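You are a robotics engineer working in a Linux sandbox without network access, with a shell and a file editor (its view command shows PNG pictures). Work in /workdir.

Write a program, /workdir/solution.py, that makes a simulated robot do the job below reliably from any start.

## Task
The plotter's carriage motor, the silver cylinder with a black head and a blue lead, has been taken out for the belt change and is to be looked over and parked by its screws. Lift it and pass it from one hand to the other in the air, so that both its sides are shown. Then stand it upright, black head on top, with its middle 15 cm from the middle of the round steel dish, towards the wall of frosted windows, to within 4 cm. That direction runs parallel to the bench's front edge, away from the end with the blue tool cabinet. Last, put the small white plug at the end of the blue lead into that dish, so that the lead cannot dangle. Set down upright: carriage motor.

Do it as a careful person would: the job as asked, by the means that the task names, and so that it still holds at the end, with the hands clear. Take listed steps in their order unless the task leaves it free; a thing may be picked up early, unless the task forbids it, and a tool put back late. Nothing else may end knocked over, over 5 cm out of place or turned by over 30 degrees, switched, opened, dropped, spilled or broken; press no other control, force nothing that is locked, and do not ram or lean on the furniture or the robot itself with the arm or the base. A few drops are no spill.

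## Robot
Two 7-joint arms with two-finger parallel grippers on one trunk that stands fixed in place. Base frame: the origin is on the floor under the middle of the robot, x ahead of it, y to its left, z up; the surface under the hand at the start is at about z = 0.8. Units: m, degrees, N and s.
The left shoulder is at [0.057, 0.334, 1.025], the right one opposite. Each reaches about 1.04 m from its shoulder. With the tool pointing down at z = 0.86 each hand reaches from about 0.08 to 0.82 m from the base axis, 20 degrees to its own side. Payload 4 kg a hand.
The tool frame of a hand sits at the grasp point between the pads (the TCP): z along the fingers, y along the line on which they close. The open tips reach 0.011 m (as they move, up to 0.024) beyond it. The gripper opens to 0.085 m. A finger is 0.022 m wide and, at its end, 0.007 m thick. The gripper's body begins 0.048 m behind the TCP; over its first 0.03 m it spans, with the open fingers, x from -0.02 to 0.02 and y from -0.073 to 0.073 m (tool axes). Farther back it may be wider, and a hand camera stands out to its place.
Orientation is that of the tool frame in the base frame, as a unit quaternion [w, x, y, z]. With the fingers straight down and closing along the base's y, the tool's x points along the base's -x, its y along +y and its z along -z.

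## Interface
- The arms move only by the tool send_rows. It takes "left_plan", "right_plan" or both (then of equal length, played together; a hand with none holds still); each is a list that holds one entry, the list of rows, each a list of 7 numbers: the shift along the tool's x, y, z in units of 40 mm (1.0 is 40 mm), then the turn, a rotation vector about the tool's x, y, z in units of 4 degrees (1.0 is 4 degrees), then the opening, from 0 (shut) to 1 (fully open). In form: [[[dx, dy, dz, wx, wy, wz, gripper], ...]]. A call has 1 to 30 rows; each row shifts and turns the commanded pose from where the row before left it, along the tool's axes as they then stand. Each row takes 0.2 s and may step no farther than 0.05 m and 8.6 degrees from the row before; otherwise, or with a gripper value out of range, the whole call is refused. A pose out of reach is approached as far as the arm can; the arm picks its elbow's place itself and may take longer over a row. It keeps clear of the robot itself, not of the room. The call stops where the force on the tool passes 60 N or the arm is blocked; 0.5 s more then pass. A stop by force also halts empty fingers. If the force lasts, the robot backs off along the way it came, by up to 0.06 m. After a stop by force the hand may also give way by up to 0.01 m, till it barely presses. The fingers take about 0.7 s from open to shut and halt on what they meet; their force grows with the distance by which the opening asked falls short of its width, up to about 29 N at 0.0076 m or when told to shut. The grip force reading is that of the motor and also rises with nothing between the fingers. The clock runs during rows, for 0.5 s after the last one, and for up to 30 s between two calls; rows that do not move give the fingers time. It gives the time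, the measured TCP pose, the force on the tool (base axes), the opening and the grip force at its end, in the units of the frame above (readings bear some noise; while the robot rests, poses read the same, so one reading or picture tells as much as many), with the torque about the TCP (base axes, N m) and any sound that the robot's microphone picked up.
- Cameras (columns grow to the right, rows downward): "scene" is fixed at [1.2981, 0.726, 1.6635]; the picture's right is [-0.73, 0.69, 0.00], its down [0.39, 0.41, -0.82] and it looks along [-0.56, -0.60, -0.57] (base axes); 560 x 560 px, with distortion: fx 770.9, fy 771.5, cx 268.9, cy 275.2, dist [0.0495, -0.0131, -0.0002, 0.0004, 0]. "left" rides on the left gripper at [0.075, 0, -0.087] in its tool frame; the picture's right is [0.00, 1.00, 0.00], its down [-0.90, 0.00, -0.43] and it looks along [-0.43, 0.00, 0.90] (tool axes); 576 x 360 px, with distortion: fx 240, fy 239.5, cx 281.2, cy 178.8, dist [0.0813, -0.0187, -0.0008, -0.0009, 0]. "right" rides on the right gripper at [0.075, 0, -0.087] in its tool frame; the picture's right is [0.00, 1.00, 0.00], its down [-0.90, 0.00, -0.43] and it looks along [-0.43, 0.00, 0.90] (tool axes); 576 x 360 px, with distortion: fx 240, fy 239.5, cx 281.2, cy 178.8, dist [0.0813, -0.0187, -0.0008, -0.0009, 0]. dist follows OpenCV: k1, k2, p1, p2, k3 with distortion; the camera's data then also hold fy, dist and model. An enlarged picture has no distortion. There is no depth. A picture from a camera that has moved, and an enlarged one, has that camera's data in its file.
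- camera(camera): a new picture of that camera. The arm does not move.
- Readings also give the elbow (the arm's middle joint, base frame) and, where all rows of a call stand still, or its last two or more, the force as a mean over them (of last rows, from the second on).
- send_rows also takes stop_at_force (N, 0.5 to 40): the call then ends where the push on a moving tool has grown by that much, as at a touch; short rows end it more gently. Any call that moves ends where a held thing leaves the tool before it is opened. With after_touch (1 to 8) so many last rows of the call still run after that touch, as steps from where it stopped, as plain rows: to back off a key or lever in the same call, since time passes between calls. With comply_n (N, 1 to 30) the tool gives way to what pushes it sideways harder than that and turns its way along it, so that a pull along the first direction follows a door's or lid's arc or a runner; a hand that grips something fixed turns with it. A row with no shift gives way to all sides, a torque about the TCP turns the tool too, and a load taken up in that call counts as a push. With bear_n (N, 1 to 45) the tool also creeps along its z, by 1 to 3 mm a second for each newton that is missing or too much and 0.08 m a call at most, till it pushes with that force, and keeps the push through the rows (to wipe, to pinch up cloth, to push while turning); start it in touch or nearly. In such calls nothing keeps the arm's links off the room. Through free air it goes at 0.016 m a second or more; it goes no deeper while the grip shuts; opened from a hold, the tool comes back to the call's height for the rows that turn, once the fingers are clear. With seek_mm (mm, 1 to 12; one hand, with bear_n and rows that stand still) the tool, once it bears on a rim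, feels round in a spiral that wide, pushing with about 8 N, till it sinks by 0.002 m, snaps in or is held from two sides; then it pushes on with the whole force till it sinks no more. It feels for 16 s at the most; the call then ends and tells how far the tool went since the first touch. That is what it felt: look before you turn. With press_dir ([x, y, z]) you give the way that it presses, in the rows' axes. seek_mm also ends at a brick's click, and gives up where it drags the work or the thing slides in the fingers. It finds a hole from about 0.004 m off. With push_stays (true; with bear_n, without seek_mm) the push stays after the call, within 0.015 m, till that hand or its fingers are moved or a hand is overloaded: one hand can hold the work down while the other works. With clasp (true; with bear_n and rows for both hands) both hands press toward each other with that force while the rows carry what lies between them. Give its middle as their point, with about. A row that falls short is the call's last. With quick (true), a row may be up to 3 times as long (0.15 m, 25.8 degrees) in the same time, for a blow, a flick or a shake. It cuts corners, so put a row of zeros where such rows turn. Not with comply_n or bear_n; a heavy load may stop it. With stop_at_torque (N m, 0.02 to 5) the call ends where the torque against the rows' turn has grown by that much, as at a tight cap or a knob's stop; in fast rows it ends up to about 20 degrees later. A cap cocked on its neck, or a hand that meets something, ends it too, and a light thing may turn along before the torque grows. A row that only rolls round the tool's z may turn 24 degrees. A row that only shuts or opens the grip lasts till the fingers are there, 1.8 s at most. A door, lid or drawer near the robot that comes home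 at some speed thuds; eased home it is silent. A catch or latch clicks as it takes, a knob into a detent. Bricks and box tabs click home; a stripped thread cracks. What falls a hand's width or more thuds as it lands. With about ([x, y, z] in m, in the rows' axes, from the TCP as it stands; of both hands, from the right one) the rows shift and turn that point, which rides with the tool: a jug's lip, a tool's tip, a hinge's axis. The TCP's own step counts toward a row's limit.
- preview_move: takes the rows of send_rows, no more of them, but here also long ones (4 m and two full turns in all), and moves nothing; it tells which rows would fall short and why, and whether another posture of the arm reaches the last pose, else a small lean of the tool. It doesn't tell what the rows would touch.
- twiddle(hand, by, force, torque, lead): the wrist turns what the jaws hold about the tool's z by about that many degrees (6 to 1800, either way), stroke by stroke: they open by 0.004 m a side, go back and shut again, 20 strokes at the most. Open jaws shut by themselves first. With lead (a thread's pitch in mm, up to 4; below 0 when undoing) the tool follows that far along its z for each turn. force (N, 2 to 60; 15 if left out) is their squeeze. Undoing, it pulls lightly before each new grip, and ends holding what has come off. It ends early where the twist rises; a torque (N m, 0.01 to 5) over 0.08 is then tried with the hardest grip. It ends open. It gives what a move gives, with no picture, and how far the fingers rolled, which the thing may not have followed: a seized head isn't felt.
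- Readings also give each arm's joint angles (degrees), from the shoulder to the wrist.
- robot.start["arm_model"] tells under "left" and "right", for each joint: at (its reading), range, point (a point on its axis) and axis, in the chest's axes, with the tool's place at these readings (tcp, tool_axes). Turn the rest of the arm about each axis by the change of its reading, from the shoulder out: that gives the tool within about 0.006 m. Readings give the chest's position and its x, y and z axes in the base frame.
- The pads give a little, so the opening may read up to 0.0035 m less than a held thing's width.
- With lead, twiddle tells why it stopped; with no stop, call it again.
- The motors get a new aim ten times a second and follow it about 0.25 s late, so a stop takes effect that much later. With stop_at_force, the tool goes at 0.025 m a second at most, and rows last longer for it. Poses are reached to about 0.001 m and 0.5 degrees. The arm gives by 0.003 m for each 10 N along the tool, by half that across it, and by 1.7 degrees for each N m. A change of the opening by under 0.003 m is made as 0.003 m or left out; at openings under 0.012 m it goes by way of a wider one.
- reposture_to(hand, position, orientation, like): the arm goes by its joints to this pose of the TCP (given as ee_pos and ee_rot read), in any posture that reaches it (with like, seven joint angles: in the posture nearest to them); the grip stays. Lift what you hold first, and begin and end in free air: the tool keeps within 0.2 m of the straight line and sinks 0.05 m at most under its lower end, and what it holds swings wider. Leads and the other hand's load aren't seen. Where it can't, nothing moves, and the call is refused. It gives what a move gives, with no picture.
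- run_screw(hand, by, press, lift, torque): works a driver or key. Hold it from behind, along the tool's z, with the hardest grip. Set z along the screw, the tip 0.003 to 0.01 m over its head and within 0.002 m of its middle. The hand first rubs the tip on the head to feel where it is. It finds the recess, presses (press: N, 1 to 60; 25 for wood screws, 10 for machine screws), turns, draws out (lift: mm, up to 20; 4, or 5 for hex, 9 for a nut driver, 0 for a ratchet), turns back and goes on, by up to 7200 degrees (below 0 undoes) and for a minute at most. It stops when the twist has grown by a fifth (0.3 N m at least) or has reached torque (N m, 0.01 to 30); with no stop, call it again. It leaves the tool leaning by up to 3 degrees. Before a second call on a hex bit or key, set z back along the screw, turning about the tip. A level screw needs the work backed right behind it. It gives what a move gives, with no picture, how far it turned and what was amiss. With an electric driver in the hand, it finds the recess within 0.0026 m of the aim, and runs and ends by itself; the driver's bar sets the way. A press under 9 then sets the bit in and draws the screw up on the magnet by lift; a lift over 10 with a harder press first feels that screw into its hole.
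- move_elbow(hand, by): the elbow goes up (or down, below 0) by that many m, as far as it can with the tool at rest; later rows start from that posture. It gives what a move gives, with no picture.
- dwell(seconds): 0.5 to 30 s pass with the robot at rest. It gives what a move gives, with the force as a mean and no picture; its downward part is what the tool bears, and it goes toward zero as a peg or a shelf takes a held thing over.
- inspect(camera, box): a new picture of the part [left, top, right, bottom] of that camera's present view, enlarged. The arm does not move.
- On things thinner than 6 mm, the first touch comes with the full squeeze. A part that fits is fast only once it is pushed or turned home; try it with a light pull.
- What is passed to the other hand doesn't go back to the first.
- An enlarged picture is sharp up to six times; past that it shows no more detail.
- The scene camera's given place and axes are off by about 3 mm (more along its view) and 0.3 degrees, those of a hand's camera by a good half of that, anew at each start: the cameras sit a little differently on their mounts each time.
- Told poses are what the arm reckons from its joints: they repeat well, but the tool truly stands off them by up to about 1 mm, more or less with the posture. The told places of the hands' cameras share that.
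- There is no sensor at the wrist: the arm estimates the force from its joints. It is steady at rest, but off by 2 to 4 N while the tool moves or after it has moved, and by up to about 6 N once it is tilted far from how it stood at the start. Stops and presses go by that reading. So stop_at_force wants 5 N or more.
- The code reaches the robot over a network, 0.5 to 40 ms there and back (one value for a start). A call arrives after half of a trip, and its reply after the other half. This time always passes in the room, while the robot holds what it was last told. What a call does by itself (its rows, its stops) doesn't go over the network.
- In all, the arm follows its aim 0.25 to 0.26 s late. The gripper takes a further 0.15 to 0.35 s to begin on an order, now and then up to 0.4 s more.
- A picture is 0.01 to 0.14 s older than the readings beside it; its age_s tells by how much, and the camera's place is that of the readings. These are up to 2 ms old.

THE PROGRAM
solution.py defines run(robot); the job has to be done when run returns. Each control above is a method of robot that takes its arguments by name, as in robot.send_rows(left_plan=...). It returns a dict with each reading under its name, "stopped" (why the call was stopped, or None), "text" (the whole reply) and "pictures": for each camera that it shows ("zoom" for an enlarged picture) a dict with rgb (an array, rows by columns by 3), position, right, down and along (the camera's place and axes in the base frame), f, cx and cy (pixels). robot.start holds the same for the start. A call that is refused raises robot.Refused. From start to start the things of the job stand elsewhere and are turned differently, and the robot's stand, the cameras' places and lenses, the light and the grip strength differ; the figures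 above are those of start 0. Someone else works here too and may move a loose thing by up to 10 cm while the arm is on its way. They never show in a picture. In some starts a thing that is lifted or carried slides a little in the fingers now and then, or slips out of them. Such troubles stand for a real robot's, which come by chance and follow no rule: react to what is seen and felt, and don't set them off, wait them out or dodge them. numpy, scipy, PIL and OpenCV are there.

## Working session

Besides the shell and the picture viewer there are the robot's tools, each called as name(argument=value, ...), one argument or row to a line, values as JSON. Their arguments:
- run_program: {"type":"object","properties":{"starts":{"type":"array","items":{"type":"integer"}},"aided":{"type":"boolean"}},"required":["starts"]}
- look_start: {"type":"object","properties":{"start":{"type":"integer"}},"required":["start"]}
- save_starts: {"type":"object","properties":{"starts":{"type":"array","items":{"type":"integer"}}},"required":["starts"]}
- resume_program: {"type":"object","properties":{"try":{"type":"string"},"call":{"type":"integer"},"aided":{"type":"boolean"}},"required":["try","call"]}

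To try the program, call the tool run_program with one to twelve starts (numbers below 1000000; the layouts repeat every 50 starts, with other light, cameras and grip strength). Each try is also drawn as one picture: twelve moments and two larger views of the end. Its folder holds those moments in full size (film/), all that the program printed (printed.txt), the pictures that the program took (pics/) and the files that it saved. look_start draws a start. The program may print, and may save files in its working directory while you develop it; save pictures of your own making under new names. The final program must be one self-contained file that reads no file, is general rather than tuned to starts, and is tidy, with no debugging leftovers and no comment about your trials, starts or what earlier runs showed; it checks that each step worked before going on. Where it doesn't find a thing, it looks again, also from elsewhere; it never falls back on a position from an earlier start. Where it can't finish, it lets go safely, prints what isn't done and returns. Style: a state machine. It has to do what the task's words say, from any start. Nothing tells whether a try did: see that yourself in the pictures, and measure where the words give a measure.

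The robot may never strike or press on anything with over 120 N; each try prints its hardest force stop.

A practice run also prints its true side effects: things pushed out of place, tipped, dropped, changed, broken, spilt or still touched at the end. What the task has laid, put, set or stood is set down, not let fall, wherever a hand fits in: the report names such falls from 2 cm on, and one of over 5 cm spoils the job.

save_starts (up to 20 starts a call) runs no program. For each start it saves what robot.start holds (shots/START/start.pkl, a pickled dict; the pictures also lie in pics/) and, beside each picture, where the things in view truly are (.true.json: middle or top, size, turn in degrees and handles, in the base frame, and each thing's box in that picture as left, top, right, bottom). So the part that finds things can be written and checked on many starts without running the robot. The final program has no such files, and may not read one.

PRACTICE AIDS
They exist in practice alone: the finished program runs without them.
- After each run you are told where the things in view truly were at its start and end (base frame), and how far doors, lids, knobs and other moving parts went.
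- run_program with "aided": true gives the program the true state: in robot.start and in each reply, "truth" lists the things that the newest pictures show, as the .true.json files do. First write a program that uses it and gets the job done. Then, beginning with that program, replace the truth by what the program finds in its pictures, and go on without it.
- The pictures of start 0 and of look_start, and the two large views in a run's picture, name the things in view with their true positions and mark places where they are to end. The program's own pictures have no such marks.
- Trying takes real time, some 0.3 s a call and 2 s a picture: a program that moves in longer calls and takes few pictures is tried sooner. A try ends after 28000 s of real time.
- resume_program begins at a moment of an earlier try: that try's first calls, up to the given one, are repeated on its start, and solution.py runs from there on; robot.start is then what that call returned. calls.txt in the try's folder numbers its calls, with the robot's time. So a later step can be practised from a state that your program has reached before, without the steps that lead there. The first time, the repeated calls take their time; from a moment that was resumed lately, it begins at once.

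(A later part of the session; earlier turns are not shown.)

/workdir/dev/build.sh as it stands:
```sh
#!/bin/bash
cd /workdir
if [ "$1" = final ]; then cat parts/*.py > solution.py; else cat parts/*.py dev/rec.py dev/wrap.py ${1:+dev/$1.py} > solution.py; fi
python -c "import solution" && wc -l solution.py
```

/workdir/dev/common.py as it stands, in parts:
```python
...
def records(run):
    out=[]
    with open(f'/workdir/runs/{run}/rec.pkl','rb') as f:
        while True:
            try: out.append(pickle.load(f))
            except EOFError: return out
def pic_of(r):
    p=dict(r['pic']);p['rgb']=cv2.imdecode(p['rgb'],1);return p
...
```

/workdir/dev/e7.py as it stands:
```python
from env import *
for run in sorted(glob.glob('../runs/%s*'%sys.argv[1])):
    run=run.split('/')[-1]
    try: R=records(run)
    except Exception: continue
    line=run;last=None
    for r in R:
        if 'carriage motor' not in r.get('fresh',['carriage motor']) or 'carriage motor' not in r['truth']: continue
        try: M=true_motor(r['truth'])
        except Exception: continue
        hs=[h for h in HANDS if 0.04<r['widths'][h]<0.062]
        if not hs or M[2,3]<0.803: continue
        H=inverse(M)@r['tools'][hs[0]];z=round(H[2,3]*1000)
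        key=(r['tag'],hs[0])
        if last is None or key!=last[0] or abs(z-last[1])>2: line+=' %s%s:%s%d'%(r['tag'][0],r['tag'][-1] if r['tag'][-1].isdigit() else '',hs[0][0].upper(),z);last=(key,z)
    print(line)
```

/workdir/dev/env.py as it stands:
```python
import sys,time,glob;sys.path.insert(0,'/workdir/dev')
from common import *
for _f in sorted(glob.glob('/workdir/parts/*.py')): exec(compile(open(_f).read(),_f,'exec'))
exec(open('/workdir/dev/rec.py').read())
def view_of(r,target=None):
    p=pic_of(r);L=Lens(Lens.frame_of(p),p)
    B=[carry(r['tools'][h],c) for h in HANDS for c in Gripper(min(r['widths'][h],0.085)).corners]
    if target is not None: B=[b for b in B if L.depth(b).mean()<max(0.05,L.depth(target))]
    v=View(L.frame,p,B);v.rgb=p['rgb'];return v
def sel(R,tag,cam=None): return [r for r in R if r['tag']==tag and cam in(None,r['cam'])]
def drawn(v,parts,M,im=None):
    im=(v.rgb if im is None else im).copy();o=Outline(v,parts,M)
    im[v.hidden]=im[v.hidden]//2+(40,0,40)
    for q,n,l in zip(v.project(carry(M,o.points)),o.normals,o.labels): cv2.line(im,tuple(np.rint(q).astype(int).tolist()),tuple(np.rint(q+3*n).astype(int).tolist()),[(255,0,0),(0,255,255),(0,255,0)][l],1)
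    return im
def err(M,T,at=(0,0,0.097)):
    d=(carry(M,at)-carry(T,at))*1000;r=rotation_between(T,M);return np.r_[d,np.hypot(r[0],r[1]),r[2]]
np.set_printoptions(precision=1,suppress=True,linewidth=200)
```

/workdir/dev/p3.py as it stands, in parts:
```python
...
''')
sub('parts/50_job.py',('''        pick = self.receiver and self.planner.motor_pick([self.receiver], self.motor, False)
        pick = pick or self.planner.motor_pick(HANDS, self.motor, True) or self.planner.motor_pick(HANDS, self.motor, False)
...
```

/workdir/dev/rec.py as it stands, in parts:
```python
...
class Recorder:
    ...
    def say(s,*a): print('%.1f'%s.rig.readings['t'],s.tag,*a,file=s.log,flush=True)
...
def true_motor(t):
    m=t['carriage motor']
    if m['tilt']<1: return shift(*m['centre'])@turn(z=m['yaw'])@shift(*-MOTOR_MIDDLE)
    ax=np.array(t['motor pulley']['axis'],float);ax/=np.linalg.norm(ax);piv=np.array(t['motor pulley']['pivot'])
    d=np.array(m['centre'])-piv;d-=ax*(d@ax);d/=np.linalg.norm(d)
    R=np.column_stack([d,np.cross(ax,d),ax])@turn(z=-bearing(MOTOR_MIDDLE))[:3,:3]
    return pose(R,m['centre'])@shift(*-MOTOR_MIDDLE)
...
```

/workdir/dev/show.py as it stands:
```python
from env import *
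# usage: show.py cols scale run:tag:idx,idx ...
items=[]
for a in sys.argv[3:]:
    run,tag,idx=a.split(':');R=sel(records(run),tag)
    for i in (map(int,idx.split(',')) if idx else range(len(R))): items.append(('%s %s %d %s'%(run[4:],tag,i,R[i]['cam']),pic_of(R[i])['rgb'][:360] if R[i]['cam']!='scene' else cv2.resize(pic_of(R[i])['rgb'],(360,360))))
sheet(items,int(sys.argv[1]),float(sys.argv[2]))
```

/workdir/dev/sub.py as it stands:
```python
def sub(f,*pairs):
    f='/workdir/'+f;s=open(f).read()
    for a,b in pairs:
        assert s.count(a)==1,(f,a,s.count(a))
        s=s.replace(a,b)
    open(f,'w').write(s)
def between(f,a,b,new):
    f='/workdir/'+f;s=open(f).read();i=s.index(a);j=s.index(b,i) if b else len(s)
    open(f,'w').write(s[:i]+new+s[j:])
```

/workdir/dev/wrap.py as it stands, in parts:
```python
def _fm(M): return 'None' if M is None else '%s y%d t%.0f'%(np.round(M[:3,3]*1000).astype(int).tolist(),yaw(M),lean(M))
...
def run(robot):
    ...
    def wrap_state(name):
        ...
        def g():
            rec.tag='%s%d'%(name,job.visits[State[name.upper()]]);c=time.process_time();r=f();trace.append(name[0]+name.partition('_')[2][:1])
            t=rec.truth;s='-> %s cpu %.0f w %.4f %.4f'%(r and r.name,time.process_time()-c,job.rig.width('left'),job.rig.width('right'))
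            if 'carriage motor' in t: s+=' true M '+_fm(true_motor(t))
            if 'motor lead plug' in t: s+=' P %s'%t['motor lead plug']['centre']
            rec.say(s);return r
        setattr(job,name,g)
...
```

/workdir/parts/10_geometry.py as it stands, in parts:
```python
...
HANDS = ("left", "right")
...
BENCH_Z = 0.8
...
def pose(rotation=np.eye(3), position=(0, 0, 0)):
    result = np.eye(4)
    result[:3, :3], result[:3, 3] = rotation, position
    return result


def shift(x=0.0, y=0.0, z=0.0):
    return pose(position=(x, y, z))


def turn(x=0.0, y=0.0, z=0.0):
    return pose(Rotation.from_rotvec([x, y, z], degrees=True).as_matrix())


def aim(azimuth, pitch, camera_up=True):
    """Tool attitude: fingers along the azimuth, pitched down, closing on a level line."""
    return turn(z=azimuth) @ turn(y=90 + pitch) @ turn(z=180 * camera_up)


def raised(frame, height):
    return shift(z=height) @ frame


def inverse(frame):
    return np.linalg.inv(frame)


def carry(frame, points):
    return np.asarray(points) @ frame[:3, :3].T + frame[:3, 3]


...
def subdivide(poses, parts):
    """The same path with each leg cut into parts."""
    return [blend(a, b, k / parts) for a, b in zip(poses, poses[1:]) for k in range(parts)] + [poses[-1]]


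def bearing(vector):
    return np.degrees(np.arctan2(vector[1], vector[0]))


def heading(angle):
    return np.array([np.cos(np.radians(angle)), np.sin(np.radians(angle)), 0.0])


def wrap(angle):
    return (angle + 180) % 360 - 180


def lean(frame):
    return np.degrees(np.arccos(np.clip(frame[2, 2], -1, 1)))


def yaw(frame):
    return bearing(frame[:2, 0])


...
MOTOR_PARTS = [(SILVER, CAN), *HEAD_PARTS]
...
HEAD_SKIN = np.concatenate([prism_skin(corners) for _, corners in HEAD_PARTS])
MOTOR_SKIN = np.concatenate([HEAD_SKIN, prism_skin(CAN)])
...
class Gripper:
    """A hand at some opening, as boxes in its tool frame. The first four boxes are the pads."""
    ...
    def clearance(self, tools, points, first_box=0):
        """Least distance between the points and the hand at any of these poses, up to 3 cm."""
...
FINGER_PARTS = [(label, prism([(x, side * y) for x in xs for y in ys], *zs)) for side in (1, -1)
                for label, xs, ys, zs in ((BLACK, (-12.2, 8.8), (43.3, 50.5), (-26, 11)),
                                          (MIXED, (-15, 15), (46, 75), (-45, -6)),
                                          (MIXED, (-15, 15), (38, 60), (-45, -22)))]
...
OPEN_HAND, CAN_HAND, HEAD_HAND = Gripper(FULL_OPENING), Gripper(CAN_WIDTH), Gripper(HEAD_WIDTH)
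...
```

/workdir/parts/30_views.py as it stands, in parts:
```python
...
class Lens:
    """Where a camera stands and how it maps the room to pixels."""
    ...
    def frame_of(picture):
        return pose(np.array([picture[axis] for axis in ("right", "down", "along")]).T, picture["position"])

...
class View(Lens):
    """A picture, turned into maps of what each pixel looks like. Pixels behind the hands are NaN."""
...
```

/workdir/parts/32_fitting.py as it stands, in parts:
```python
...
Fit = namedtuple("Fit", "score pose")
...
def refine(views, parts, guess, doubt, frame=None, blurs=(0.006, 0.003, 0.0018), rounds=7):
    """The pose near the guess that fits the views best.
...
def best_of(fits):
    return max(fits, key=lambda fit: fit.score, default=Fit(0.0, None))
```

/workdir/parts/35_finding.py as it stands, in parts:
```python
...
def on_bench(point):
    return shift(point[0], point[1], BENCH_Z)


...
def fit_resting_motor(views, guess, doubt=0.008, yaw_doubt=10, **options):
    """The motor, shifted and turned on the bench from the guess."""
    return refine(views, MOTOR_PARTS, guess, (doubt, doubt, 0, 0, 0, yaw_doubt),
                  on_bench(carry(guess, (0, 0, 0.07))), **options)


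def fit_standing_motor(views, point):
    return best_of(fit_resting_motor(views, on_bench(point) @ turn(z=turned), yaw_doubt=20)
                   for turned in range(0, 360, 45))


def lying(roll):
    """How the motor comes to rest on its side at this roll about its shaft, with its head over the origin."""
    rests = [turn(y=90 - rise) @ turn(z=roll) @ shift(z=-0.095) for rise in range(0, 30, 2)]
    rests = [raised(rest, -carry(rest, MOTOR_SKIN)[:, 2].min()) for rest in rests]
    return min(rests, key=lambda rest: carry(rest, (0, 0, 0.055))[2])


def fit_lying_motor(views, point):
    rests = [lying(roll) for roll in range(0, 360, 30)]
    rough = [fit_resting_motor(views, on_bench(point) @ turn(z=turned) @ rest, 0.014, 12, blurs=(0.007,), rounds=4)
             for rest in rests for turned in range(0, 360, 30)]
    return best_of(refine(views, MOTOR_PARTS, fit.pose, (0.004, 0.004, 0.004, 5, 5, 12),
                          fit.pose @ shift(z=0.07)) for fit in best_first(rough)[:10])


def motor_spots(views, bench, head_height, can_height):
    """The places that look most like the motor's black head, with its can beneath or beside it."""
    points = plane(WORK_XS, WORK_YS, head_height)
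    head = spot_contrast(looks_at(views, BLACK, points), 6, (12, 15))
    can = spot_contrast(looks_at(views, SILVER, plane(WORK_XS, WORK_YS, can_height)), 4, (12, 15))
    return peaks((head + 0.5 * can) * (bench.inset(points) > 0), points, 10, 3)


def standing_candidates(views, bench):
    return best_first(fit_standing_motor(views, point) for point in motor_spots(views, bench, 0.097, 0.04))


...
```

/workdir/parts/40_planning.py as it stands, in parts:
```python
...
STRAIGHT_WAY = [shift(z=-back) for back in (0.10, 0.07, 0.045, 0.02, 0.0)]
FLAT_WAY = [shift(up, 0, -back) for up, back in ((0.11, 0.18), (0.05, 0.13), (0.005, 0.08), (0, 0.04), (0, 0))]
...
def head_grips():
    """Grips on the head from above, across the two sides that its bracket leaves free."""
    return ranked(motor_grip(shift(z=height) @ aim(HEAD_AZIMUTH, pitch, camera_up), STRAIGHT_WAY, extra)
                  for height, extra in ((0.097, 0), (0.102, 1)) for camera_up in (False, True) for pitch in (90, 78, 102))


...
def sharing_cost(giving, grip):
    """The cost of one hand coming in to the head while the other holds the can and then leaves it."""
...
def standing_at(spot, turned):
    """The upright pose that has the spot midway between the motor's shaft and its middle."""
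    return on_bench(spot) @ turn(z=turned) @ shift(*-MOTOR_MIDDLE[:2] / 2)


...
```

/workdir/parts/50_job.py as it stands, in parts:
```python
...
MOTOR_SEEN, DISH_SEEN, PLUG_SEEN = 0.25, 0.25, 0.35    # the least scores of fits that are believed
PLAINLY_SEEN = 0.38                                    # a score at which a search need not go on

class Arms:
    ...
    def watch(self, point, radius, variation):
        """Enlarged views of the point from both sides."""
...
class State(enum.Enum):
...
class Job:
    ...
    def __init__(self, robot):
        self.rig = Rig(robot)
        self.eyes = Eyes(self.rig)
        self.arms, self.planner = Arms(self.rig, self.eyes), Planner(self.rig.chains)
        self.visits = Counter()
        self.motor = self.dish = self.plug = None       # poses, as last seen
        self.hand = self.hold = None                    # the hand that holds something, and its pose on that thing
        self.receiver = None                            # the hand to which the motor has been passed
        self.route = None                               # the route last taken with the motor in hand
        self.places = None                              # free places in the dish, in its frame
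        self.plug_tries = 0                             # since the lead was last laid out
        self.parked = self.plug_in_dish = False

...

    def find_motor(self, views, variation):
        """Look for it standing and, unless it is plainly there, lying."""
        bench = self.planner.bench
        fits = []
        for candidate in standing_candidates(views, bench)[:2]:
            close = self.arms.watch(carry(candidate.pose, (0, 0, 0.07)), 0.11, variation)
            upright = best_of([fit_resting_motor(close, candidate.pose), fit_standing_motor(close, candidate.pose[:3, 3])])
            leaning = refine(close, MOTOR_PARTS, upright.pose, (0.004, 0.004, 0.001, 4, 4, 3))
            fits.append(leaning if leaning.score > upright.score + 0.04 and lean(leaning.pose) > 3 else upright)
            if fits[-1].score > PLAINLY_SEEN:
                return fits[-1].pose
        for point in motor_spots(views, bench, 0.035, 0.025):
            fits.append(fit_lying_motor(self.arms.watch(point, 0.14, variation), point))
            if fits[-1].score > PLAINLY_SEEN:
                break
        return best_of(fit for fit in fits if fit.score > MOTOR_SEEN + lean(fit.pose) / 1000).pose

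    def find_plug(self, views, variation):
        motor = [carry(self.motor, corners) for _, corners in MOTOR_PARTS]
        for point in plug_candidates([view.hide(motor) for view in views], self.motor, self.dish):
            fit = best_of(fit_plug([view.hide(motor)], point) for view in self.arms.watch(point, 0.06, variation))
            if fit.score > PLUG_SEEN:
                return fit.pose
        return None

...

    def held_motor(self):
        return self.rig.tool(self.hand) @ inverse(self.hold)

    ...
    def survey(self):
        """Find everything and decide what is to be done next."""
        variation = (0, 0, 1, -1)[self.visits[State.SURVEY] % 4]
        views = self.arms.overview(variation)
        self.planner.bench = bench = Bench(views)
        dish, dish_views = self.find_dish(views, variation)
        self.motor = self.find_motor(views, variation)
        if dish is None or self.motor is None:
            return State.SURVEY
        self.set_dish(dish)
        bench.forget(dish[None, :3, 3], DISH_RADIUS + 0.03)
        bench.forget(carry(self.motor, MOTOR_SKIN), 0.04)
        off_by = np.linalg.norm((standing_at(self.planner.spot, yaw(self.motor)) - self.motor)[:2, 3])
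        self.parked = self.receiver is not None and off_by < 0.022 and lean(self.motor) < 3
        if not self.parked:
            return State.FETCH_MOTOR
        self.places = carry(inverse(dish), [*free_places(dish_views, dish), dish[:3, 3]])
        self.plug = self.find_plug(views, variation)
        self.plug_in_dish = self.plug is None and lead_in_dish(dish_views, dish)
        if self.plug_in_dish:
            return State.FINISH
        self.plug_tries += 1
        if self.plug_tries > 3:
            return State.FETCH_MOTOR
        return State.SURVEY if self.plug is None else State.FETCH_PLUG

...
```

```bash
cd /workdir/dev && cat > e9.py <<'EOF'
from env import *
for h,p in ((.044,12),(.05,8),(.04,8),(.034,12),(.028,15),(.024,18),(.02,22),(.056,5)):
  for dep in (.012,.016):
    H=[shift(z=h)@aim(az,p)@shift(z=-dep) for az in (-130,-120,-110,-100,-90,-80,-70,-60,-50,-40)]
    print(h,p,dep,[int(1000*max(min(OPEN_HAND.clearance([x@s for s in subdivide(w,2)],MOTOR_SKIN),CAN_HAND.clearance([x],HEAD_SKIN)) for w in (FLAT_WAY,STRAIGHT_WAY))) for x in H],'floor',int(1000*carry(H[0],OPEN_HAND.skin)[:,2].min()))
EOF
python e9.py
```

```text
0.044 12 0.012 [-3, -4, -5, 0, 4, 3, 4, 0, -5, -4] floor 8
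0.044 12 0.016 [-2, -4, -5, 0, 5, 6, 5, 0, -5, -4] floor 9
0.05 8 0.012 [-3, -7, -7, 0, 4, 5, 4, 0, -7, -7] floor 7
0.05 8 0.016 [0, -6, -7, 0, 4, 9, 4, 0, -7, -6] floor 8
0.04 8 0.012 [3, 2, 1, 1, 7, 8, 7, 1, 1, 2] floor -2
0.04 8 0.016 [3, 2, 1, 1, 7, 12, 7, 1, 1, 2] floor -1
0.034 12 0.012 [2, 5, 4, 3, 7, 6, 6, 4, 4, 5] floor -1
0.034 12 0.016 [6, 5, 4, 3, 8, 9, 8, 4, 4, 5] floor 0
0.028 15 0.012 [0, 2, 7, 6, 7, 6, 7, 7, 7, 8] floor -1
0.028 15 0.016 [1, 6, 7, 6, 9, 9, 9, 7, 7, 8] floor 0
0.024 18 0.012 [0, 0, 5, 7, 7, 6, 7, 8, 8, 10] floor 0
0.024 18 0.016 [0, 2, 8, 7, 8, 8, 8, 8, 8, 10] floor 1
0.02 22 0.012 [1, 0, 0, 4, 6, 6, 6, 7, 8, 10] floor 3
0.02 22 0.016 [1, 2, 3, 7, 6, 6, 6, 7, 8, 10] floor 4
0.056 5 0.012 [-4, -8, -7, -2, 3, 6, 4, -1, -7, -8] floor 8
0.056 5 0.016 [-3, -5, -7, -2, 3, 6, 4, -1, -7, -5] floor 8
```

```bash
cd /workdir/dev && cat >> env.py <<'EOF'
def offsets(R):
    out={}
    for h in HANDS:
        rs=[r for r in R if r['cam']==h][:4];told=inverse(rs[0]['tools'][h])@Lens.frame_of(pic_of(rs[0]))
        out[h]=-refine([View(told,pic_of(r),[]) for r in rs],FINGER_PARTS,np.eye(4),(0.003,0.003,0.003,0,0,0),blurs=(0.003,0.0015,0.001,0.001)).pose[:3,3]
    return out
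def zoom_hand(r): return min(HANDS,key=lambda h:np.linalg.norm(carry(r['tools'][h],(0.075,0,-0.087))-r['pic']['position']))
def cal_view(r,off,target=None):
    v=view_of(r,target)
    if r['cam']!='scene': h=zoom_hand(r);v.frame[:3,3]+=r['tools'][h][:3,:3]@off[h]
    return v
EOF
cat > e10.py <<'EOF'
from env import *
for run in sorted(glob.glob('../runs/01[12]_*')):
    run=run.split('/')[-1];R=records(run);off=offsets(R);line=run[4:]
    for tag in sorted({r['tag'] for r in R if r['tag'].startswith('survey')},key=lambda t:int(t[6:]))[:4]:
        rs=sel(R,tag)
        if len(rs)<11: continue
        M=true_motor(rs[10]['truth']);V=[cal_view(r,off) for r in rs[9:11]]
        f=refine(V,MOTOR_PARTS,on_bench(M[:3,3])@turn(z=yaw(M)),(0.004,0.004,0.003,2,2,3));line+=' | %d: %.1f t%.0f'%(M[2,3]*1000-799.5,f.pose[2,3]*1000-800,lean(f.pose))
    print(line)
EOF
python e10.py
```

```text
start12 | 0: 0.9 t0 | 0: 1.5 t0 | 0: 1.8 t1
start2 | 0: 3.4 t0 | 0: 3.0 t0 | 0: 3.8 t1
start4 | 0: 1.9 t1 | 0: 0.2 t2 | 0: 0.8 t1
start8 | 0: 3.0 t1 | 0: 3.5 t1 | 3: 7.4 t1 | 0: 4.1 t0
start13 | 0: -2.9 t1 | 0: -3.1 t1 | 0: -2.0 t1 | 0: -3.0 t1
start14 | 0: 5.0 t2 | 0: 5.3 t1 | 0: 6.5 t2 | 0: 6.5 t1
start16 | 0: 2.2 t1 | 0: 2.3 t1 | 0: 1.2 t1
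start17 | 0: 3.8 t1 | 0: 4.2 t1 | 0: 3.8 t1 | 0: 3.8 t1
start18 | 0: 5.3 t1 | 0: 5.3 t1 | 0: 5.2 t2
start19 | 0: 0.6 t0 | 0: 0.1 t0 | 0: 1.8 t0
start20 | 0: 3.6 t0 | 0: 3.0 t0 | 0: 3.6 t0
start21 | 0: 1.9 t0 | 0: 2.1 t1 | 0: 3.0 t0 | 0: 3.1 t1
```

```bash
cd /workdir/dev && cat > p4.py <<'EOF'
from sub import *
between('parts/50_job.py','    def find_motor(','    def find_plug(','''    def examine_standing(self, candidate, variation):
        """The standing motor, seen closely. It is taken to be flat on the bench unless it leans or seems raised."""
        close = self.arms.watch(carry(candidate, (0, 0, 0.07)), 0.11, variation)
        flat = best_of([fit_resting_motor(close, candidate), fit_standing_motor(close, candidate[:3, 3])])
        free = refine(close, MOTOR_PARTS, flat.pose, (0.004, 0.004, 0.003, 2.5, 2.5, 3))
        if free.score > PLAINLY_SEEN:
            self.foot_height = min(self.foot_height, free.pose[2, 3])
            if free.pose[2, 3] - self.foot_height > 0.0028 or lean(free.pose) > 3.3:
                return Fit(free.score, raised(free.pose, BENCH_Z - self.foot_height))
        return Fit(free.score, flat.pose)

    def find_motor(self, views, variation):
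        """Look for it standing and, unless it is plainly there, lying."""
        bench = self.planner.bench
        standing = (self.examine_standing(fit.pose, variation) for fit in standing_candidates(views, bench)[:2])
        fallen = (fit_lying_motor(self.arms.watch(point, 0.14, variation), point)
                  for point in motor_spots(views, bench, 0.035, 0.025))
        fits = []
        for fit in itertools.chain(standing, fallen):
            if fit.score > PLAINLY_SEEN:
                return fit.pose
            fits += [fit] if fit.score > MOTOR_FOUND else []
        return best_of(fits).pose

''')
sub('parts/50_job.py',('''PLAINLY_SEEN = 0.38                                    # a score at which a search need not go on''','''MOTOR_FOUND, PLAINLY_SEEN = 0.32, 0.38                 # the same in a search, and the score that ends a search'''),
('''        self.plug_tries = 0                             # since''','''        self.foot_height = np.inf                       # the least height at which the motor's foot has seemed to be
        self.plug_tries = 0                             # since'''),
('''        off_by = np.linalg.norm((standing_at(self.planner.spot, yaw(self.motor)) - self.motor)[:2, 3])
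        self.parked = self.receiver is not None and off_by < 0.022 and lean(self.motor) < 3
''','''        self.parked = self.receiver is not None and self.stands_in_place()
'''),
('''    def held_motor(self):''','''    def stands_in_place(self):
        """Whether the motor is at its spot and flat on the bench; after many tries, whether it is nearly so."""
        off_by = np.linalg.norm((standing_at(self.planner.spot, yaw(self.motor)) - self.motor)[:2, 3])
        if self.visits[State.FETCH_MOTOR] > 6:
            return off_by < 0.028 and lean(self.motor) < 6
        return off_by < 0.022 and lean(self.motor) < 3 and self.motor[2, 3] < BENCH_Z + 0.002

    def held_motor(self):'''))
sub('dev/wrap.py',("            rec.say(s);return r","            if name=='survey' and job.motor is not None: s+=' seen '+_fm(job.motor)+' foot %.1f'%(job.foot_height*1000)\n            rec.say(s);return r"))
EOF
python p4.py && ./build.sh
```

```text
1523 solution.py
```

run_program(
  starts=[13,26,27,28,29,30,31,32],
  aided=true,
)

```text
start 13: the program ran to its end; ended at 267 s after 149 calls; force stops 0; side effects: none; picture: runs/015_start13/film.png
truly, at the start (base frame, m): carriage motor middle [0.677, 0.002, 0.859], turned -2.0 degrees; service bench top [0.72, -0.03, 0.8], turned -90.0 degrees; motor lead plug middle [0.749, 0.075, 0.806], turned 90.0 degrees; steel parts dish middle [0.58, -0.18, 0.813], turned -90.0 degrees; rear mount screw middle [0.653, 0.019, 0.908], turned -2.0 degrees; left mount screw middle [0.644, -0.017, 0.908], turned -2.0 degrees; motor pulley middle [0.666, -0.012, 0.92], turned to -0.0 degrees (shut 0.0, open 360.0); tension spring middle [0.692, 0.04, 0.912], turned -2.0 degrees; right mount screw middle [0.684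, -0.006, 0.908], turned -2.0 degrees; cover screw middle [0.57, -0.183, 0.807], turned -135.0 degrees; cover screw middle [0.589, -0.158, 0.807], turned -130.0 degrees; cover screw middle [0.59, -0.199, 0.807], turned 100.0 degrees; motor lead middle [0.717, 0.022, 0.803]; sponge middle [0.735, 0.25, 0.816]; middle bench drawer middle [0.56, -0.03, 0.691], slid to 0.0 (shut 0.0, open 0.33)
truly, at the end (base frame, m): carriage motor middle [0.589, -0.025, 0.859], turned -15.0 degrees; service bench top [0.72, -0.03, 0.8], turned -90.0 degrees; motor lead plug middle [0.569, -0.157, 0.813], turned 38.0 degrees; steel parts dish middle [0.58, -0.18, 0.813], turned -90.0 degrees; star screwdriver middle [0.534, -0.45, 0.813], turned -90.0 degrees; felt oiler middle [0.678, -0.505, 0.807], turned -87.0 degrees
truly, parts that move: motor pulley turns from 0 (shut) to 360 (open) degrees: -0 at the start, -0 to -0 on the way, -0 at the end; middle bench drawer slides from 0 (shut) to 330 (open) mm: 0 at the start, 0 to 0 on the way, 0 at the end; volts dial turns from 0 (shut) to 240 (open) degrees: 0 at the start, 0 to 0 on the way, 0 at the end; tester power switch turns from -12 (shut) to 12 (open) degrees: -12 at the start, -12 to -12 on the way, -12 at the end; left bench drawer slides from 0 (shut) to 330 (open) mm: 0 at the start, 0 to 0 on the way, 0 at the end
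s fm cm pm sm s fp lp s f t267

start 26: the program ran to its end; ended at 327 s after 185 calls; force stops 0; side effects: none; picture: runs/015_start26/film.png
truly, at the start (base frame, m): carriage motor middle [0.699, 0.03, 0.859], turned 64.0 degrees; service bench top [0.72, 0.02, 0.8], turned -90.0 degrees; motor lead plug middle [0.779, -0.16, 0.806], turned -116.0 degrees; steel parts dish middle [0.58, -0.13, 0.813], turned -90.0 degrees; cover screw middle [0.57, -0.133, 0.807], turned -135.0 degrees; cover screw middle [0.59, -0.149, 0.807], turned 100.0 degrees; cover screw middle [0.589, -0.108, 0.807], turned -130.0 degrees; star screwdriver middle [0.534, -0.4, 0.813], turned -90.0 degrees; foam swab middle [0.695, -0.292, 0.806], turned -87.0 degrees; rear mount screw middle [0.674, 0.016, 0.908], turned 64.0 degrees; motor lead middle [0.682, -0.088, 0.803]; motor pulley middle [0.708, 0.014, 0.92], turned to -0.0 degrees (shut 0.0, open 360.0); tension spring middle [0.671, 0.059, 0.912], turned 64.0 degrees; right mount screw middle [0.709, 0.034, 0.908], turned 64.0 degrees; felt oiler middle [0.678, -0.455, 0.807], turned -87.0 degrees; right bench drawer middle [0.559, -0.401, 0.691], slid to 0.0 (shut 0.0, open 0.33)
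truly, at the end (base frame, m): carriage motor middle [0.585, 0.025, 0.859], turned -13.0 degrees; service bench top [0.72, 0.02, 0.8], turned -90.0 degrees; motor lead plug middle [0.574, -0.1, 0.813], turned -52.0 degrees; steel parts dish middle [0.58, -0.13, 0.813], turned -90.0 degrees; star screwdriver middle [0.534, -0.4, 0.813], turned -90.0 degrees; felt oiler middle [0.678, -0.455, 0.807], turned -87.0 degrees
truly, parts that move: motor pulley turns from 0 (shut) to 360 (open) degrees: -0 at the start, -0 to -0 on the way, 0 at the end; right bench drawer slides from 0 (shut) to 330 (open) mm: 0 at the start, 0 to 0 on the way, 0 at the end; volts dial turns from 0 (shut) to 240 (open) degrees: 0 at the start, 0 to 0 on the way, 0 at the end; middle bench drawer slides from 0 (shut) to 330 (open) mm: 0 at the start, 0 to 0 on the way, 0 at the end; tester power switch turns from -12 (shut) to 12 (open) degrees: -12 at the start, -12 to -12 on the way, -12 at the end; left bench drawer slides from 0 (shut) to 330 (open) mm: 0 at the start, 0 to 0 on the way, 0 at the end
s fm s fm cm pm cm pm sm s fp lp s f t327

start 27: the program ran to its end; ended at 346 s after 208 calls; force stops 0; side effects: none; picture: runs/015_start27/film.png
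truly, at the start (base frame, m): carriage motor middle [0.729, -0.022, 0.859], turned -90.0 degrees; service bench top [0.67, 0.07, 0.8], turned -90.0 degrees; motor lead plug middle [0.572, 0.112, 0.806], turned 90.0 degrees; steel parts dish middle [0.53, -0.08, 0.813], turned -90.0 degrees; cover screw middle [0.52, -0.083, 0.807], turned -135.0 degrees; cover screw middle [0.54, -0.099, 0.807], turned 100.0 degrees; cover screw middle [0.539, -0.058, 0.807], turned -130.0 degrees; star screwdriver middle [0.484, -0.35, 0.813], turned -90.0 degrees; foam swab middle [0.645, -0.242, 0.806], turned -87.0 degrees; motor pulley middle [0.714, -0.012, 0.92], turned to -0.0 degrees (shut 0.0, open 360.0); left mount screw middle [0.708, 0.01, 0.908], turned -90.0 degrees; sponge middle [0.685, 0.35, 0.816]; felt oiler middle [0.628, -0.405, 0.807], turned -87.0 degrees; tension spring middle [0.767, -0.036, 0.912], turned -90.0 degrees; rear mount screw middle [0.745, 0.002, 0.908], turned -90.0 degrees; motor lead middle [0.691, 0.091, 0.803]
truly, at the end (base frame, m): carriage motor middle [0.532, 0.078, 0.859], turned -14.0 degrees; service bench top [0.67, 0.07, 0.8], turned -90.0 degrees; motor lead plug middle [0.525, -0.054, 0.814], turned -135.0 degrees; steel parts dish middle [0.53, -0.08, 0.813], turned -90.0 degrees; star screwdriver middle [0.484, -0.35, 0.813], turned -90.0 degrees; felt oiler middle [0.628, -0.405, 0.807], turned -87.0 degrees
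truly, parts that move: motor pulley turns from 0 (shut) to 360 (open) degrees: -0 at the start, -0 to -0 on the way, -0 at the end; volts dial turns from 0 (shut) to 240 (open) degrees: 0 at the start, 0 to 0 on the way, 0 at the end; middle bench drawer slides from 0 (shut) to 330 (open) mm: 0 at the start, 0 to 0 on the way, 0 at the end; tester power switch turns from -12 (shut) to 12 (open) degrees: -12 at the start, -12 to -12 on the way, -12 at the end; left bench drawer slides from 0 (shut) to 330 (open) mm: 0 at the start, 0 to 0 on the way, 0 at the end
s fm cm sm s fm cm pm sm s fp lp s f t346

start 28: the program ran to its end; ended at 276 s after 149 calls; force stops 0; side effects: none; picture: runs/015_start28/film.png
truly, at the start (base frame, m): carriage motor middle [0.759, 0.001, 0.859], turned 179.0 degrees; service bench top [0.72, -0.03, 0.8], turned -90.0 degrees; motor lead plug middle [0.896, 0.154, 0.806], turned -1.0 degrees; steel parts dish middle [0.58, -0.18, 0.813], turned -90.0 degrees; cover screw middle [0.57, -0.183, 0.807], turned -135.0 degrees; cover screw middle [0.59, -0.199, 0.807], turned 100.0 degrees; cover screw middle [0.589, -0.158, 0.807], turned -130.0 degrees; tension spring middle [0.744, -0.038, 0.912], turned 179.0 degrees; star screwdriver middle [0.534, -0.45, 0.813], turned -90.0 degrees; foam swab middle [0.695, -0.342, 0.806], turned -87.0 degrees; rear mount screw middle [0.782, -0.016, 0.908], turned 179.0 degrees; motor pulley middle [0.769, 0.015, 0.92], turned to -0.0 degrees (shut 0.0, open 360.0); left mount screw middle [0.791, 0.021, 0.908], turned 179.0 degrees; middle bench drawer middle [0.56, -0.03, 0.691], slid to 0.0 (shut 0.0, open 0.33); felt oiler middle [0.678, -0.505, 0.807],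 turned -87.0 degrees; right bench drawer middle [0.559, -0.451, 0.691], slid to 0.0 (shut 0.0, open 0.33)
truly, at the end (base frame, m): carriage motor middle [0.573, -0.036, 0.859], turned 152.0 degrees; service bench top [0.72, -0.03, 0.8], turned -90.0 degrees; motor lead plug middle [0.574, -0.2, 0.814], turned 178.0 degrees; steel parts dish middle [0.58, -0.18, 0.813], turned -90.0 degrees; star screwdriver middle [0.534, -0.45, 0.813], turned -90.0 degrees; felt oiler middle [0.678, -0.505, 0.807], turned -87.0 degrees
truly, parts that move: motor pulley turns from 0 (shut) to 360 (open) degrees: -0 at the start, -0 to -0 on the way, 0 at the end; middle bench drawer slides from 0 (shut) to 330 (open) mm: 0 at the start, 0 to 0 on the way, 0 at the end; right bench drawer slides from 0 (shut) to 330 (open) mm: 0 at the start, 0 to 0 on the way, 0 at the end; volts dial turns from 0 (shut) to 240 (open) degrees: 0 at the start, 0 to 0 on the way, 0 at the end; tester power switch turns from -12 (shut) to 12 (open) degrees: -12 at the start, -12 to -12 on the way, -12 at the end
s fm cm pm sm s fp lp s f t276

start 29: the program ran to its end; ended at 260 s after 148 calls; force stops 0; side effects: none; picture: runs/015_start29/film.png
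truly, at the start (base frame, m): carriage motor middle [0.728, -0.064, 0.859], turned 65.0 degrees; service bench top [0.67, 0.02, 0.8], turned -90.0 degrees; motor lead plug middle [0.81, -0.253, 0.806], turned -116.0 degrees; steel parts dish middle [0.53, -0.13, 0.813], turned -90.0 degrees; tension spring middle [0.699, -0.035, 0.912], turned 65.0 degrees; rear mount screw middle [0.703, -0.078, 0.908], turned 65.0 degrees; cover screw middle [0.539, -0.108, 0.807], turned -130.0 degrees; cover screw middle [0.52, -0.133, 0.807], turned -135.0 degrees; right mount screw middle [0.738, -0.06, 0.908], turned 65.0 degrees; motor pulley middle [0.737, -0.079, 0.92], turned to -0.0 degrees (shut 0.0, open 360.0); cover screw middle [0.54, -0.149, 0.807], turned 100.0 degrees; left mount screw middle [0.733, -0.101, 0.908], turned 65.0 degrees; star screwdriver middle [0.484, -0.4, 0.813], turned -90.0 degrees; middle bench drawer middle [0.51, 0.02, 0.691], slid to 0.0 (shut 0.0, open 0.33); sponge middle [0.685, 0.3, 0.816]; foam swab middle [0.645, -0.292, 0.806], turned -87.0 degrees
truly, at the end (base frame, m): carriage motor middle [0.531, 0.018, 0.859], turned -6.0 degrees; service bench top [0.67, 0.02, 0.8], turned -90.0 degrees; motor lead plug middle [0.512, -0.112, 0.815], turned -108.0 degrees; steel parts dish middle [0.53, -0.13, 0.813], turned -90.0 degrees; star screwdriver middle [0.484, -0.4, 0.813], turned -90.0 degrees; felt oiler middle [0.628, -0.455, 0.807], turned -87.0 degrees
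truly, parts that move: motor pulley turns from 0 (shut) to 360 (open) degrees: -0 at the start, -0 to -0 on the way, -0 at the end; middle bench drawer slides from 0 (shut) to 330 (open) mm: 0 at the start, 0 to 0 on the way, 0 at the end; volts dial turns from 0 (shut) to 240 (open) degrees: 0 at the start, 0 to 0 on the way, 0 at the end; tester power switch turns from -12 (shut) to 12 (open) degrees: -12 at the start, -12 to -12 on the way, -12 at the end; left bench drawer slides from 0 (shut) to 330 (open) mm: 0 at the start, 0 to 0 on the way, 0 at the end; right bench drawer slides from 0 (shut) to 330 (open) mm: 0 at the start, 0 to 0 on the way, 0 at the end
s fm cm pm sm s fp lp s f t260

start 30: the program ran to its end; ended at 273 s after 149 calls; force stops 0; side effects: none; picture: runs/015_start30/film.png
truly, at the start (base frame, m): carriage motor middle [0.824, 0.018, 0.859], turned 70.0 degrees; service bench top [0.77, 0.07, 0.8], turned -90.0 degrees; motor lead plug middle [0.923, -0.163, 0.806], turned -110.0 degrees; steel parts dish middle [0.63, -0.08, 0.813], turned -90.0 degrees; cover screw middle [0.62, -0.083, 0.807], turned -135.0 degrees; cover screw middle [0.639, -0.058, 0.807], turned -130.0 degrees; star screwdriver middle [0.584, -0.35, 0.813], turned -90.0 degrees; cover screw middle [0.64, -0.099, 0.807], turned 100.0 degrees; tension spring middle [0.793, 0.044, 0.912], turned 70.0 degrees; middle bench drawer middle [0.61, 0.07, 0.691], slid to 0.0 (shut 0.0, open 0.33); rear mount screw middle [0.8, 0.001, 0.908], turned 70.0 degrees; motor pulley middle [0.834, 0.003, 0.92], turned to -0.0 degrees (shut 0.0, open 360.0); left mount screw middle [0.832, -0.019, 0.908], turned 70.0 degrees; foam swab middle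 [0.745, -0.242, 0.806], turned -87.0 degrees
truly, at the end (base frame, m): carriage motor middle [0.635, 0.076, 0.859], turned -16.0 degrees; service bench top [0.77, 0.07, 0.8], turned -90.0 degrees; motor lead plug middle [0.612, -0.056, 0.814], turned -44.0 degrees; steel parts dish middle [0.63, -0.08, 0.813], turned -90.0 degrees; star screwdriver middle [0.584, -0.35, 0.813], turned -90.0 degrees
truly, parts that move: middle bench drawer slides from 0 (shut) to 330 (open) mm: 0 at the start, 0 to 0 on the way, 0 at the end; motor pulley turns from 0 (shut) to 360 (open) degrees: -0 at the start, -0 to -0 on the way, -0 at the end; right bench drawer slides from 0 (shut) to 330 (open) mm: 0 at the start, 0 to 0 on the way, 0 at the end; volts dial turns from 0 (shut) to 240 (open) degrees: 0 at the start, 0 to 0 on the way, 0 at the end; tester power switch turns from -12 (shut) to 12 (open) degrees: -12 at the start, -12 to -12 on the way, -12 at the end; left bench drawer slides from 0 (shut) to 330 (open) mm: 0 at the start, 0 to 0 on the way, 0 at the end
s fm cm pm sm s fp lp s f t273

start 31: the program ran to its end; ended at 345 s after 200 calls; force stops 0; side effects: none; picture: runs/015_start31/film.png
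truly, at the start (base frame, m): carriage motor middle [0.847, -0.063, 0.859], turned -130.0 degrees; service bench top [0.77, 0.02, 0.8], turned -90.0 degrees; motor lead plug middle [0.816, 0.14, 0.806], turned 49.0 degrees; steel parts dish middle [0.63, -0.13, 0.813], turned -90.0 degrees; cover screw middle [0.62, -0.133, 0.807], turned -135.0 degrees; cover screw middle [0.64, -0.149, 0.807], turned 100.0 degrees; cover screw middle [0.639, -0.108, 0.807], turned -130.0 degrees; star screwdriver middle [0.584, -0.4, 0.813], turned -90.0 degrees
truly, at the end (base frame, m): carriage motor middle [0.623, 0.016, 0.859], turned 149.0 degrees; service bench top [0.77, 0.02, 0.8], turned -90.0 degrees; motor lead plug middle [0.617, -0.148, 0.81], turned -167.0 degrees; steel parts dish middle [0.63, -0.13, 0.813], turned -90.0 degrees; star screwdriver middle [0.584, -0.4, 0.813], turned -90.0 degrees
truly, parts that move: motor pulley turns from 0 (shut) to 360 (open) degrees: -0 at the start, -0 to -0 on the way, -0 at the end; volts dial turns from 0 (shut) to 240 (open) degrees: 0 at the start, 0 to 0 on the way, 0 at the end; middle bench drawer slides from 0 (shut) to 330 (open) mm: 0 at the start, 0 to 0 on the way, 0 at the end; right bench drawer slides from 0 (shut) to 330 (open) mm: 0 at the start, 0 to 0 on the way, 0 at the end; left bench drawer slides from 0 (shut) to 330 (open) mm: 0 at the start, 0 to 0 on the way, 0 at the end; tester power switch turns from -12 (shut) to 12 (open) degrees: -12 at the start, -12 to -12 on the way, -12 at the end
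s fm cm sm s fm cm pm sm s fp lp s f t345

start 32: the program ran to its end; ended at 250 s after 149 calls; force stops 0; side effects: none; picture: runs/015_start32/film.png
truly, at the start (base frame, m): carriage motor middle [0.787, -0.006, 0.859], turned 147.0 degrees; service bench top [0.77, 0.02, 0.8], turned -90.0 degrees; motor lead plug middle [0.985, 0.052, 0.806], turned -33.0 degrees; steel parts dish middle [0.63, -0.13, 0.813], turned -90.0 degrees; cover screw middle [0.62, -0.133, 0.807], turned -135.0 degrees; cover screw middle [0.64, -0.149, 0.807], turned 100.0 degrees; star screwdriver middle [0.584, -0.4, 0.813], turned -90.0 degrees; cover screw middle [0.639, -0.108, 0.807], turned -130.0 degrees; foam swab middle [0.745, -0.293, 0.806], turned -87.0 degrees; tension spring middle [0.755, -0.031, 0.912], turned 147.0 degrees; felt oiler middle [0.728, -0.455, 0.807], turned -87.0 degrees; rear mount screw middle [0.798, -0.033, 0.908], turned 147.0 degrees; right bench drawer middle [0.609, -0.401, 0.691], slid to 0.0 (shut 0.0, open 0.33); motor pulley middle [0.803, 0.001, 0.92], turned to -0.0 degrees (shut 0.0, open 360.0); left mount screw middle [0.825, -0.006, 0.908], turned 147.0 degrees
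truly, at the end (base frame, m): carriage motor middle [0.621, 0.016, 0.859], turned 149.0 degrees; service bench top [0.77, 0.02, 0.8], turned -90.0 degrees; motor lead plug middle [0.659, -0.138, 0.812], turned -118.0 degrees; steel parts dish middle [0.63, -0.13, 0.813], turned -90.0 degrees; star screwdriver middle [0.584, -0.4, 0.813], turned -90.0 degrees
truly, parts that move: right bench drawer slides from 0 (shut) to 330 (open) mm: 0 at the start, 0 to 0 on the way, 0 at the end; motor pulley turns from 0 (shut) to 360 (open) degrees: -0 at the start, -0 to -0 on the way, -0 at the end; volts dial turns from 0 (shut) to 240 (open) degrees: 0 at the start, 0 to 0 on the way, 0 at the end; middle bench drawer slides from 0 (shut) to 330 (open) mm: 0 at the start, 0 to 0 on the way, 0 at the end; tester power switch turns from -12 (shut) to 12 (open) degrees: -12 at the start, -12 to -12 on the way, -12 at the end
s fm cm pm sm s fp lp s f t250
```

```bash
cd /workdir && grep "fetch_motor1\|survey[12] ->\|carry_motor\|pass_motor" runs/015_start26/log.txt | cut -c1-150 | head -24; for s in 27 31; do echo == $s; grep "carry_motor1\|fetch_motor1 ->\|stand_motor1" runs/015_start$s/log.txt | cut -c1-130; done; grep -h REFUSED runs/015*/log.txt | cut -c1-80; cd dev; python e7.py 015; grep -ho "foot [0-9.]*" ../runs/015*/log.txt | tr '\n' ' '
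```

```text
27.6 survey1 -> FETCH_MOTOR cpu 7 w 0.0853 0.0853 true M [707, 14, 800] y64 t0 P [0.779, -0.16, 0.806] seen [708, 12, 800] y63 t0 foot 802.8
27.6 fetch_motor1   PLAN motor_pick 1.4 right az9 p18
47.7 fetch_motor1    fit_resting_motor 0.45 [708, 15, 800] y63 t0 err(1,2,0 t0 y-0)
49.7 fetch_motor1    fit_resting_motor 0.38 [708, 16, 800] y64 t0 err(1,2,0 t0 y1)
51.5 fetch_motor1    fit_resting_motor 0.35 [709, 16, 800] y63 t0 err(1,2,0 t0 y-0)
53.1 fetch_motor1    fit_resting_motor 0.27 [704, 9, 800] y50 t0 err(-3,-5,0 t0 y-14)
58.4 fetch_motor1 -> SURVEY cpu 4 w 0.0853 0.0853 true M [707, 14, 800] y64 t0 P [0.779, -0.16, 0.806]
88.2 survey2 -> FETCH_MOTOR cpu 7 w 0.0853 0.0853 true M [707, 14, 800] y64 t0 P [0.779, -0.16, 0.806] seen [709, 12, 800] y63 t0 foot 802.8
128.6 carry_motor1    fit_held_motor 0.47 [709, 12, 903] y64 t1 err(0,0,3 t1 y1)
128.6 carry_motor1   PLAN route_to_pass 1.1 end [562, 65, 900] y-15 t0 lay112 take z97 tilt167
144.4 carry_motor1 -> PASS_MOTOR cpu 1 w 0.0853 0.0473 true M [562, 65, 883] y-13 t1 P [0.486, 0.204, 0.807]
144.4 pass_motor1    fit_held_motor 0.65 [562, 64, 886] y-15 t0 err(-1,1,3 t1 y-3)
144.4 pass_motor1 -> CARRY_MOTOR cpu 0 w 0.0853 0.0473 true M [562, 65, 883] y-13 t1 P [0.486, 0.204, 0.807]
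144.4 carry_motor2    fit_held_motor 0.64 [563, 64, 886] y-15 t1 err(-1,0,3 t1 y-5)
144.4 carry_motor2   PLAN route_to_pass 3.6 end [569, 47, 900] y-14 t12 lay112 take z102 tilt167
147.5 carry_motor2 -> PASS_MOTOR cpu 1 w 0.0853 0.0473 true M [570, 48, 897] y-8 t11 P [0.487, 0.202, 0.806]
147.5 pass_motor2    fit_held_motor 0.62 [570, 48, 900] y-13 t12 err(-1,1,3 t1 y-5)
155.0 pass_motor2    fit_held_motor 0.67 [570, 48, 900] y-13 t12 err(-1,1,3 t1 y-4)
158.1 pass_motor2    fit_held_motor 0.64 [569, 48, 900] y-13 t11 err(-1,1,3 t1 y-4)
168.7 pass_motor2 STOPPED send_rows stopped in row 7 (right hand): the arm was blocked (hand on the other arm); the commanded pose is now the meas
187.6 pass_motor2 -> STAND_MOTOR cpu 1 w 0.0585 0.0853 true M [545, 33, 912] y-8 t17 P [0.488, 0.2, 0.807]
== 27
60.8 fetch_motor1 -> CARRY_MOTOR cpu 7 w 0.0467 0.0853 true M [688, 3, 873] y-90 t20 P [0.571, 0.112, 0.806]
60.8 carry_motor1    fit_held_motor 0.58 [689, 4, 875] y-91 t20 err(1,1,2 t0 y-2)
60.8 carry_motor1   PLAN route_to_pass None
60.8 carry_motor1   PLAN route_to_stand 1.5 end [511, 117, 900] y-45 t0 lay112
75.5 carry_motor1 -> STAND_MOTOR cpu 1 w 0.0467 0.0853 true M [505, 115, 897] y-45 t7 P [0.444, 0.286, 0.809]
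75.5 stand_motor1    fit_held_motor 0.37 [504, 114, 900] y-43 t7 err(-1,0,4 t1 y3)
75.5 stand_motor1    dish_candidates 0.44 [537, -76, 800] y0 t0 err(7,4,0 t0 y0)
75.5 stand_motor1    dish_candidates 0.21 [944, -92, 800] y0 t0 err(414,-12,0 t0 y0)
75.5 stand_motor1    dish_candidates 0.11 [304, 312, 800] y0 t0 err(-226,392,0 t0 y0)
75.5 stand_motor1    fit_dish 0.44 [536, -77, 800] y0 t0 err(6,3,0 t0 y0)
75.5 stand_motor1   PLAN stand 0.7 end [521, 67, 800] y-30 t0
78.1 stand_motor1    fit_held_motor 0.49 [512, 92, 860] y-31 t2 err(1,0,4 t2 y1)
83.3 stand_motor1 STOPPED send_rows stopped in row 6 (left hand): the force on the tool changed by as much as was asked; the comma
84.4 stand_motor1 STOPPED send_rows stopped in row 3 (left hand): the force on the tool changed by as much as was asked; the comma
89.5 stand_motor1 -> SURVEY cpu 1 w 0.0673 0.0853 true M [455, 53, 801] y66 t2 P [0.423, 0.262, 0.807]
== 31
60.4 fetch_motor1 -> CARRY_MOTOR cpu 7 w 0.0472 0.0852 true M [837, -42, 870] y-130 t6 P [0.817, 0.141, 0.806]
60.4 carry_motor1    fit_held_motor 0.57 [838, -43, 872] y-132 t6 err(1,-2,2 t0 y-2)
60.4 carry_motor1   PLAN route_to_pass None
60.4 carry_motor1   PLAN route_to_stand 0.9 end [678, 10, 900] y-149 t0 lay-10
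71.0 carry_motor1 -> STAND_MOTOR cpu 1 w 0.0472 0.0852 true M [677, 13, 900] y-149 t0 P [0.839, -0.009, 0.807]
71.0 stand_motor1    fit_held_motor 0.57 [678, 11, 901] y-148 t1 err(-0,-0,1 t1 y1)
71.0 stand_motor1    dish_candidates 0.42 [630, -133, 800] y0 t0 err(0,-3,0 t0 y0)
71.0 stand_motor1    dish_candidates 0.19 [1045, -142, 800] y0 t0 err(415,-12,0 t0 y0)
71.0 stand_motor1    dish_candidates 0.12 [926, 316, 800] y0 t0 err(296,446,0 t0 y0)
71.0 stand_motor1    fit_dish 0.41 [630, -133, 800] y0 t0 err(-0,-3,0 t0 y0)
71.0 stand_motor1   PLAN stand 1.1 end [633, 28, 800] y-165 t0
73.8 stand_motor1    fit_held_motor 0.57 [663, 25, 861] y-165 t1 err(1,-1,2 t1 y-3)
79.2 stand_motor1 STOPPED send_rows stopped in row 7 (left hand): the force on the tool changed by as much as was asked; the comma
84.2 stand_motor1 -> SURVEY cpu 1 w 0.0680 0.0852 true M [625, 28, 800] y-165 t0 P [0.832, -0.01, 0.808]
015_start13 c1:R36 p1:R35 s1:L98
015_start26 c1:R35 p1:R48 c2:R48 p2:R49 s1:L107
015_start27 c1:L67 s1:L69 c2:L49 p1:L53 s2:R100
015_start28 c1:R39 p1:R38 s1:L95
015_start29 c1:R39 p1:R39 s1:L99
015_start30 c1:R38 p1:R43 s1:L99
015_start31 c1:L69 s1:L67 c2:L35 p1:L42 s2:R100
015_start32 c1:L48 p1:L47 s1:R98
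foot 798.4 foot 798.4 foot 798.4 foot 802.8 foot 802.8 foot 802.8 foot 802.8 foot 801.6 foot 801.6 foot 801.6 foot 801.6 foot 801.2 foot 801.2 foot 801.2 foot 801.0 foot 801.0 foot 800.0 foot 799.7 foot 799.7 foot 799.7 foot 801.3 foot 801.3 foot 801.3 foot 801.3 foot 800.1 foot 800.1 foot 800.1 
```

```bash
cd /workdir/dev && cat > e11.py <<'EOF'
from env import *
R=records('015_start27');r=[x for x in sel(R,'stand_motor1')][-1];M=true_motor(r['truth']);H=inverse(M)@r['tools']['left']
print('hold',H[:3,3]*1000,'az',bearing(H[:3,2]),'pitch',lean(H)-90,'roll',np.degrees(np.arcsin(H[2,1])))
for w in (.048,.056,.068,.085):
    G=Gripper(w);print(w,[int(1000*G.clearance([shift(*-b*heading(bearing(H[:3,2])))@H],HEAD_SKIN[HEAD_SKIN[:,2]<.081])) for b in np.arange(0,.1,.01)])
R=records('015_start26');r=sel(R,'pass_motor2')[-1];M=true_motor(r['truth']);H=inverse(M)@r['tools']['right'];T=inverse(M)@r['tools']['left']
print('giver',H[:3,3]*1000,'az',bearing(H[:3,2]),'pitch',lean(H)-90,'taker',T[:3,3]*1000,bearing(T[:3,0]),T[:3,2])
for g in head_grips(): print('%.1f'%sharing_cost(H,g),g.hold[:3,2]*100,int(bearing(g.hold[:3,0])),int(g.hold[2,3]*1000))
EOF
python e11.py; grep -A12 "^[0-9]* 15[5-9]\." ../runs/015_start26/calls.txt | tail -14 | tr '\n' ';'; python show.py 4 0.6 015_start27:stand_motor1:-2,-1 015_start26:pass_motor2:-2,-1 015_start26:stand_motor1:0,1 015_start26:fetch_motor1:2,3
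```

```text
hold [ 1.7  0.5 69.8] az 63.41071620008498 pitch -0.09942237384096586 roll -0.056927307754746144
0.048 [8, 18, 28, 29, 29, 29, 29, 29, 29, 29]
0.056 [10, 20, 29, 29, 29, 29, 29, 29, 29, 29]
0.068 [13, 23, 29, 29, 29, 29, 29, 29, 29, 29]
0.085 [22, 29, 29, 29, 29, 29, 29, 29, 29, 29]
giver [-4.5 -1.1 48.7] az 23.12861764085729 pitch 26.198659790908422 taker [  4.    9.7 149.7] -121.93933385918906 [-0.1 -0.2 -1. ]
inf [   0.    0. -100.] -118 97
inf [   0.    0. -100.] 62 97
inf [ -9.8 -18.4 -97.8] -118 97
inf [ -9.8 -18.4 -97.8] 62 97
inf [  9.8  18.4 -97.8] -118 97
inf [  9.8  18.4 -97.8] 62 97
inf [   0.    0. -100.] -118 102
inf [   0.    0. -100.] 62 102
inf [ -9.8 -18.4 -97.8] -118 102
inf [ -9.8 -18.4 -97.8] 62 102
inf [  9.8  18.4 -97.8] -118 102
inf [  9.8  18.4 -97.8] 62 102
85 158.2 s inspect;86 159.9 s send_rows;87 161.8 s send_rows;88 163.7 s send_rows;89 165.6 s send_rows;90 166.7 s send_rows;91 168.7 s send_rows;92 186.5 s reposture_to;93 187.6 s send_rows;94 187.6 s inspect;95 187.7 s inspect;96 187.8 s camera;97 187.9 s camera;98 187.9 s camera;
```

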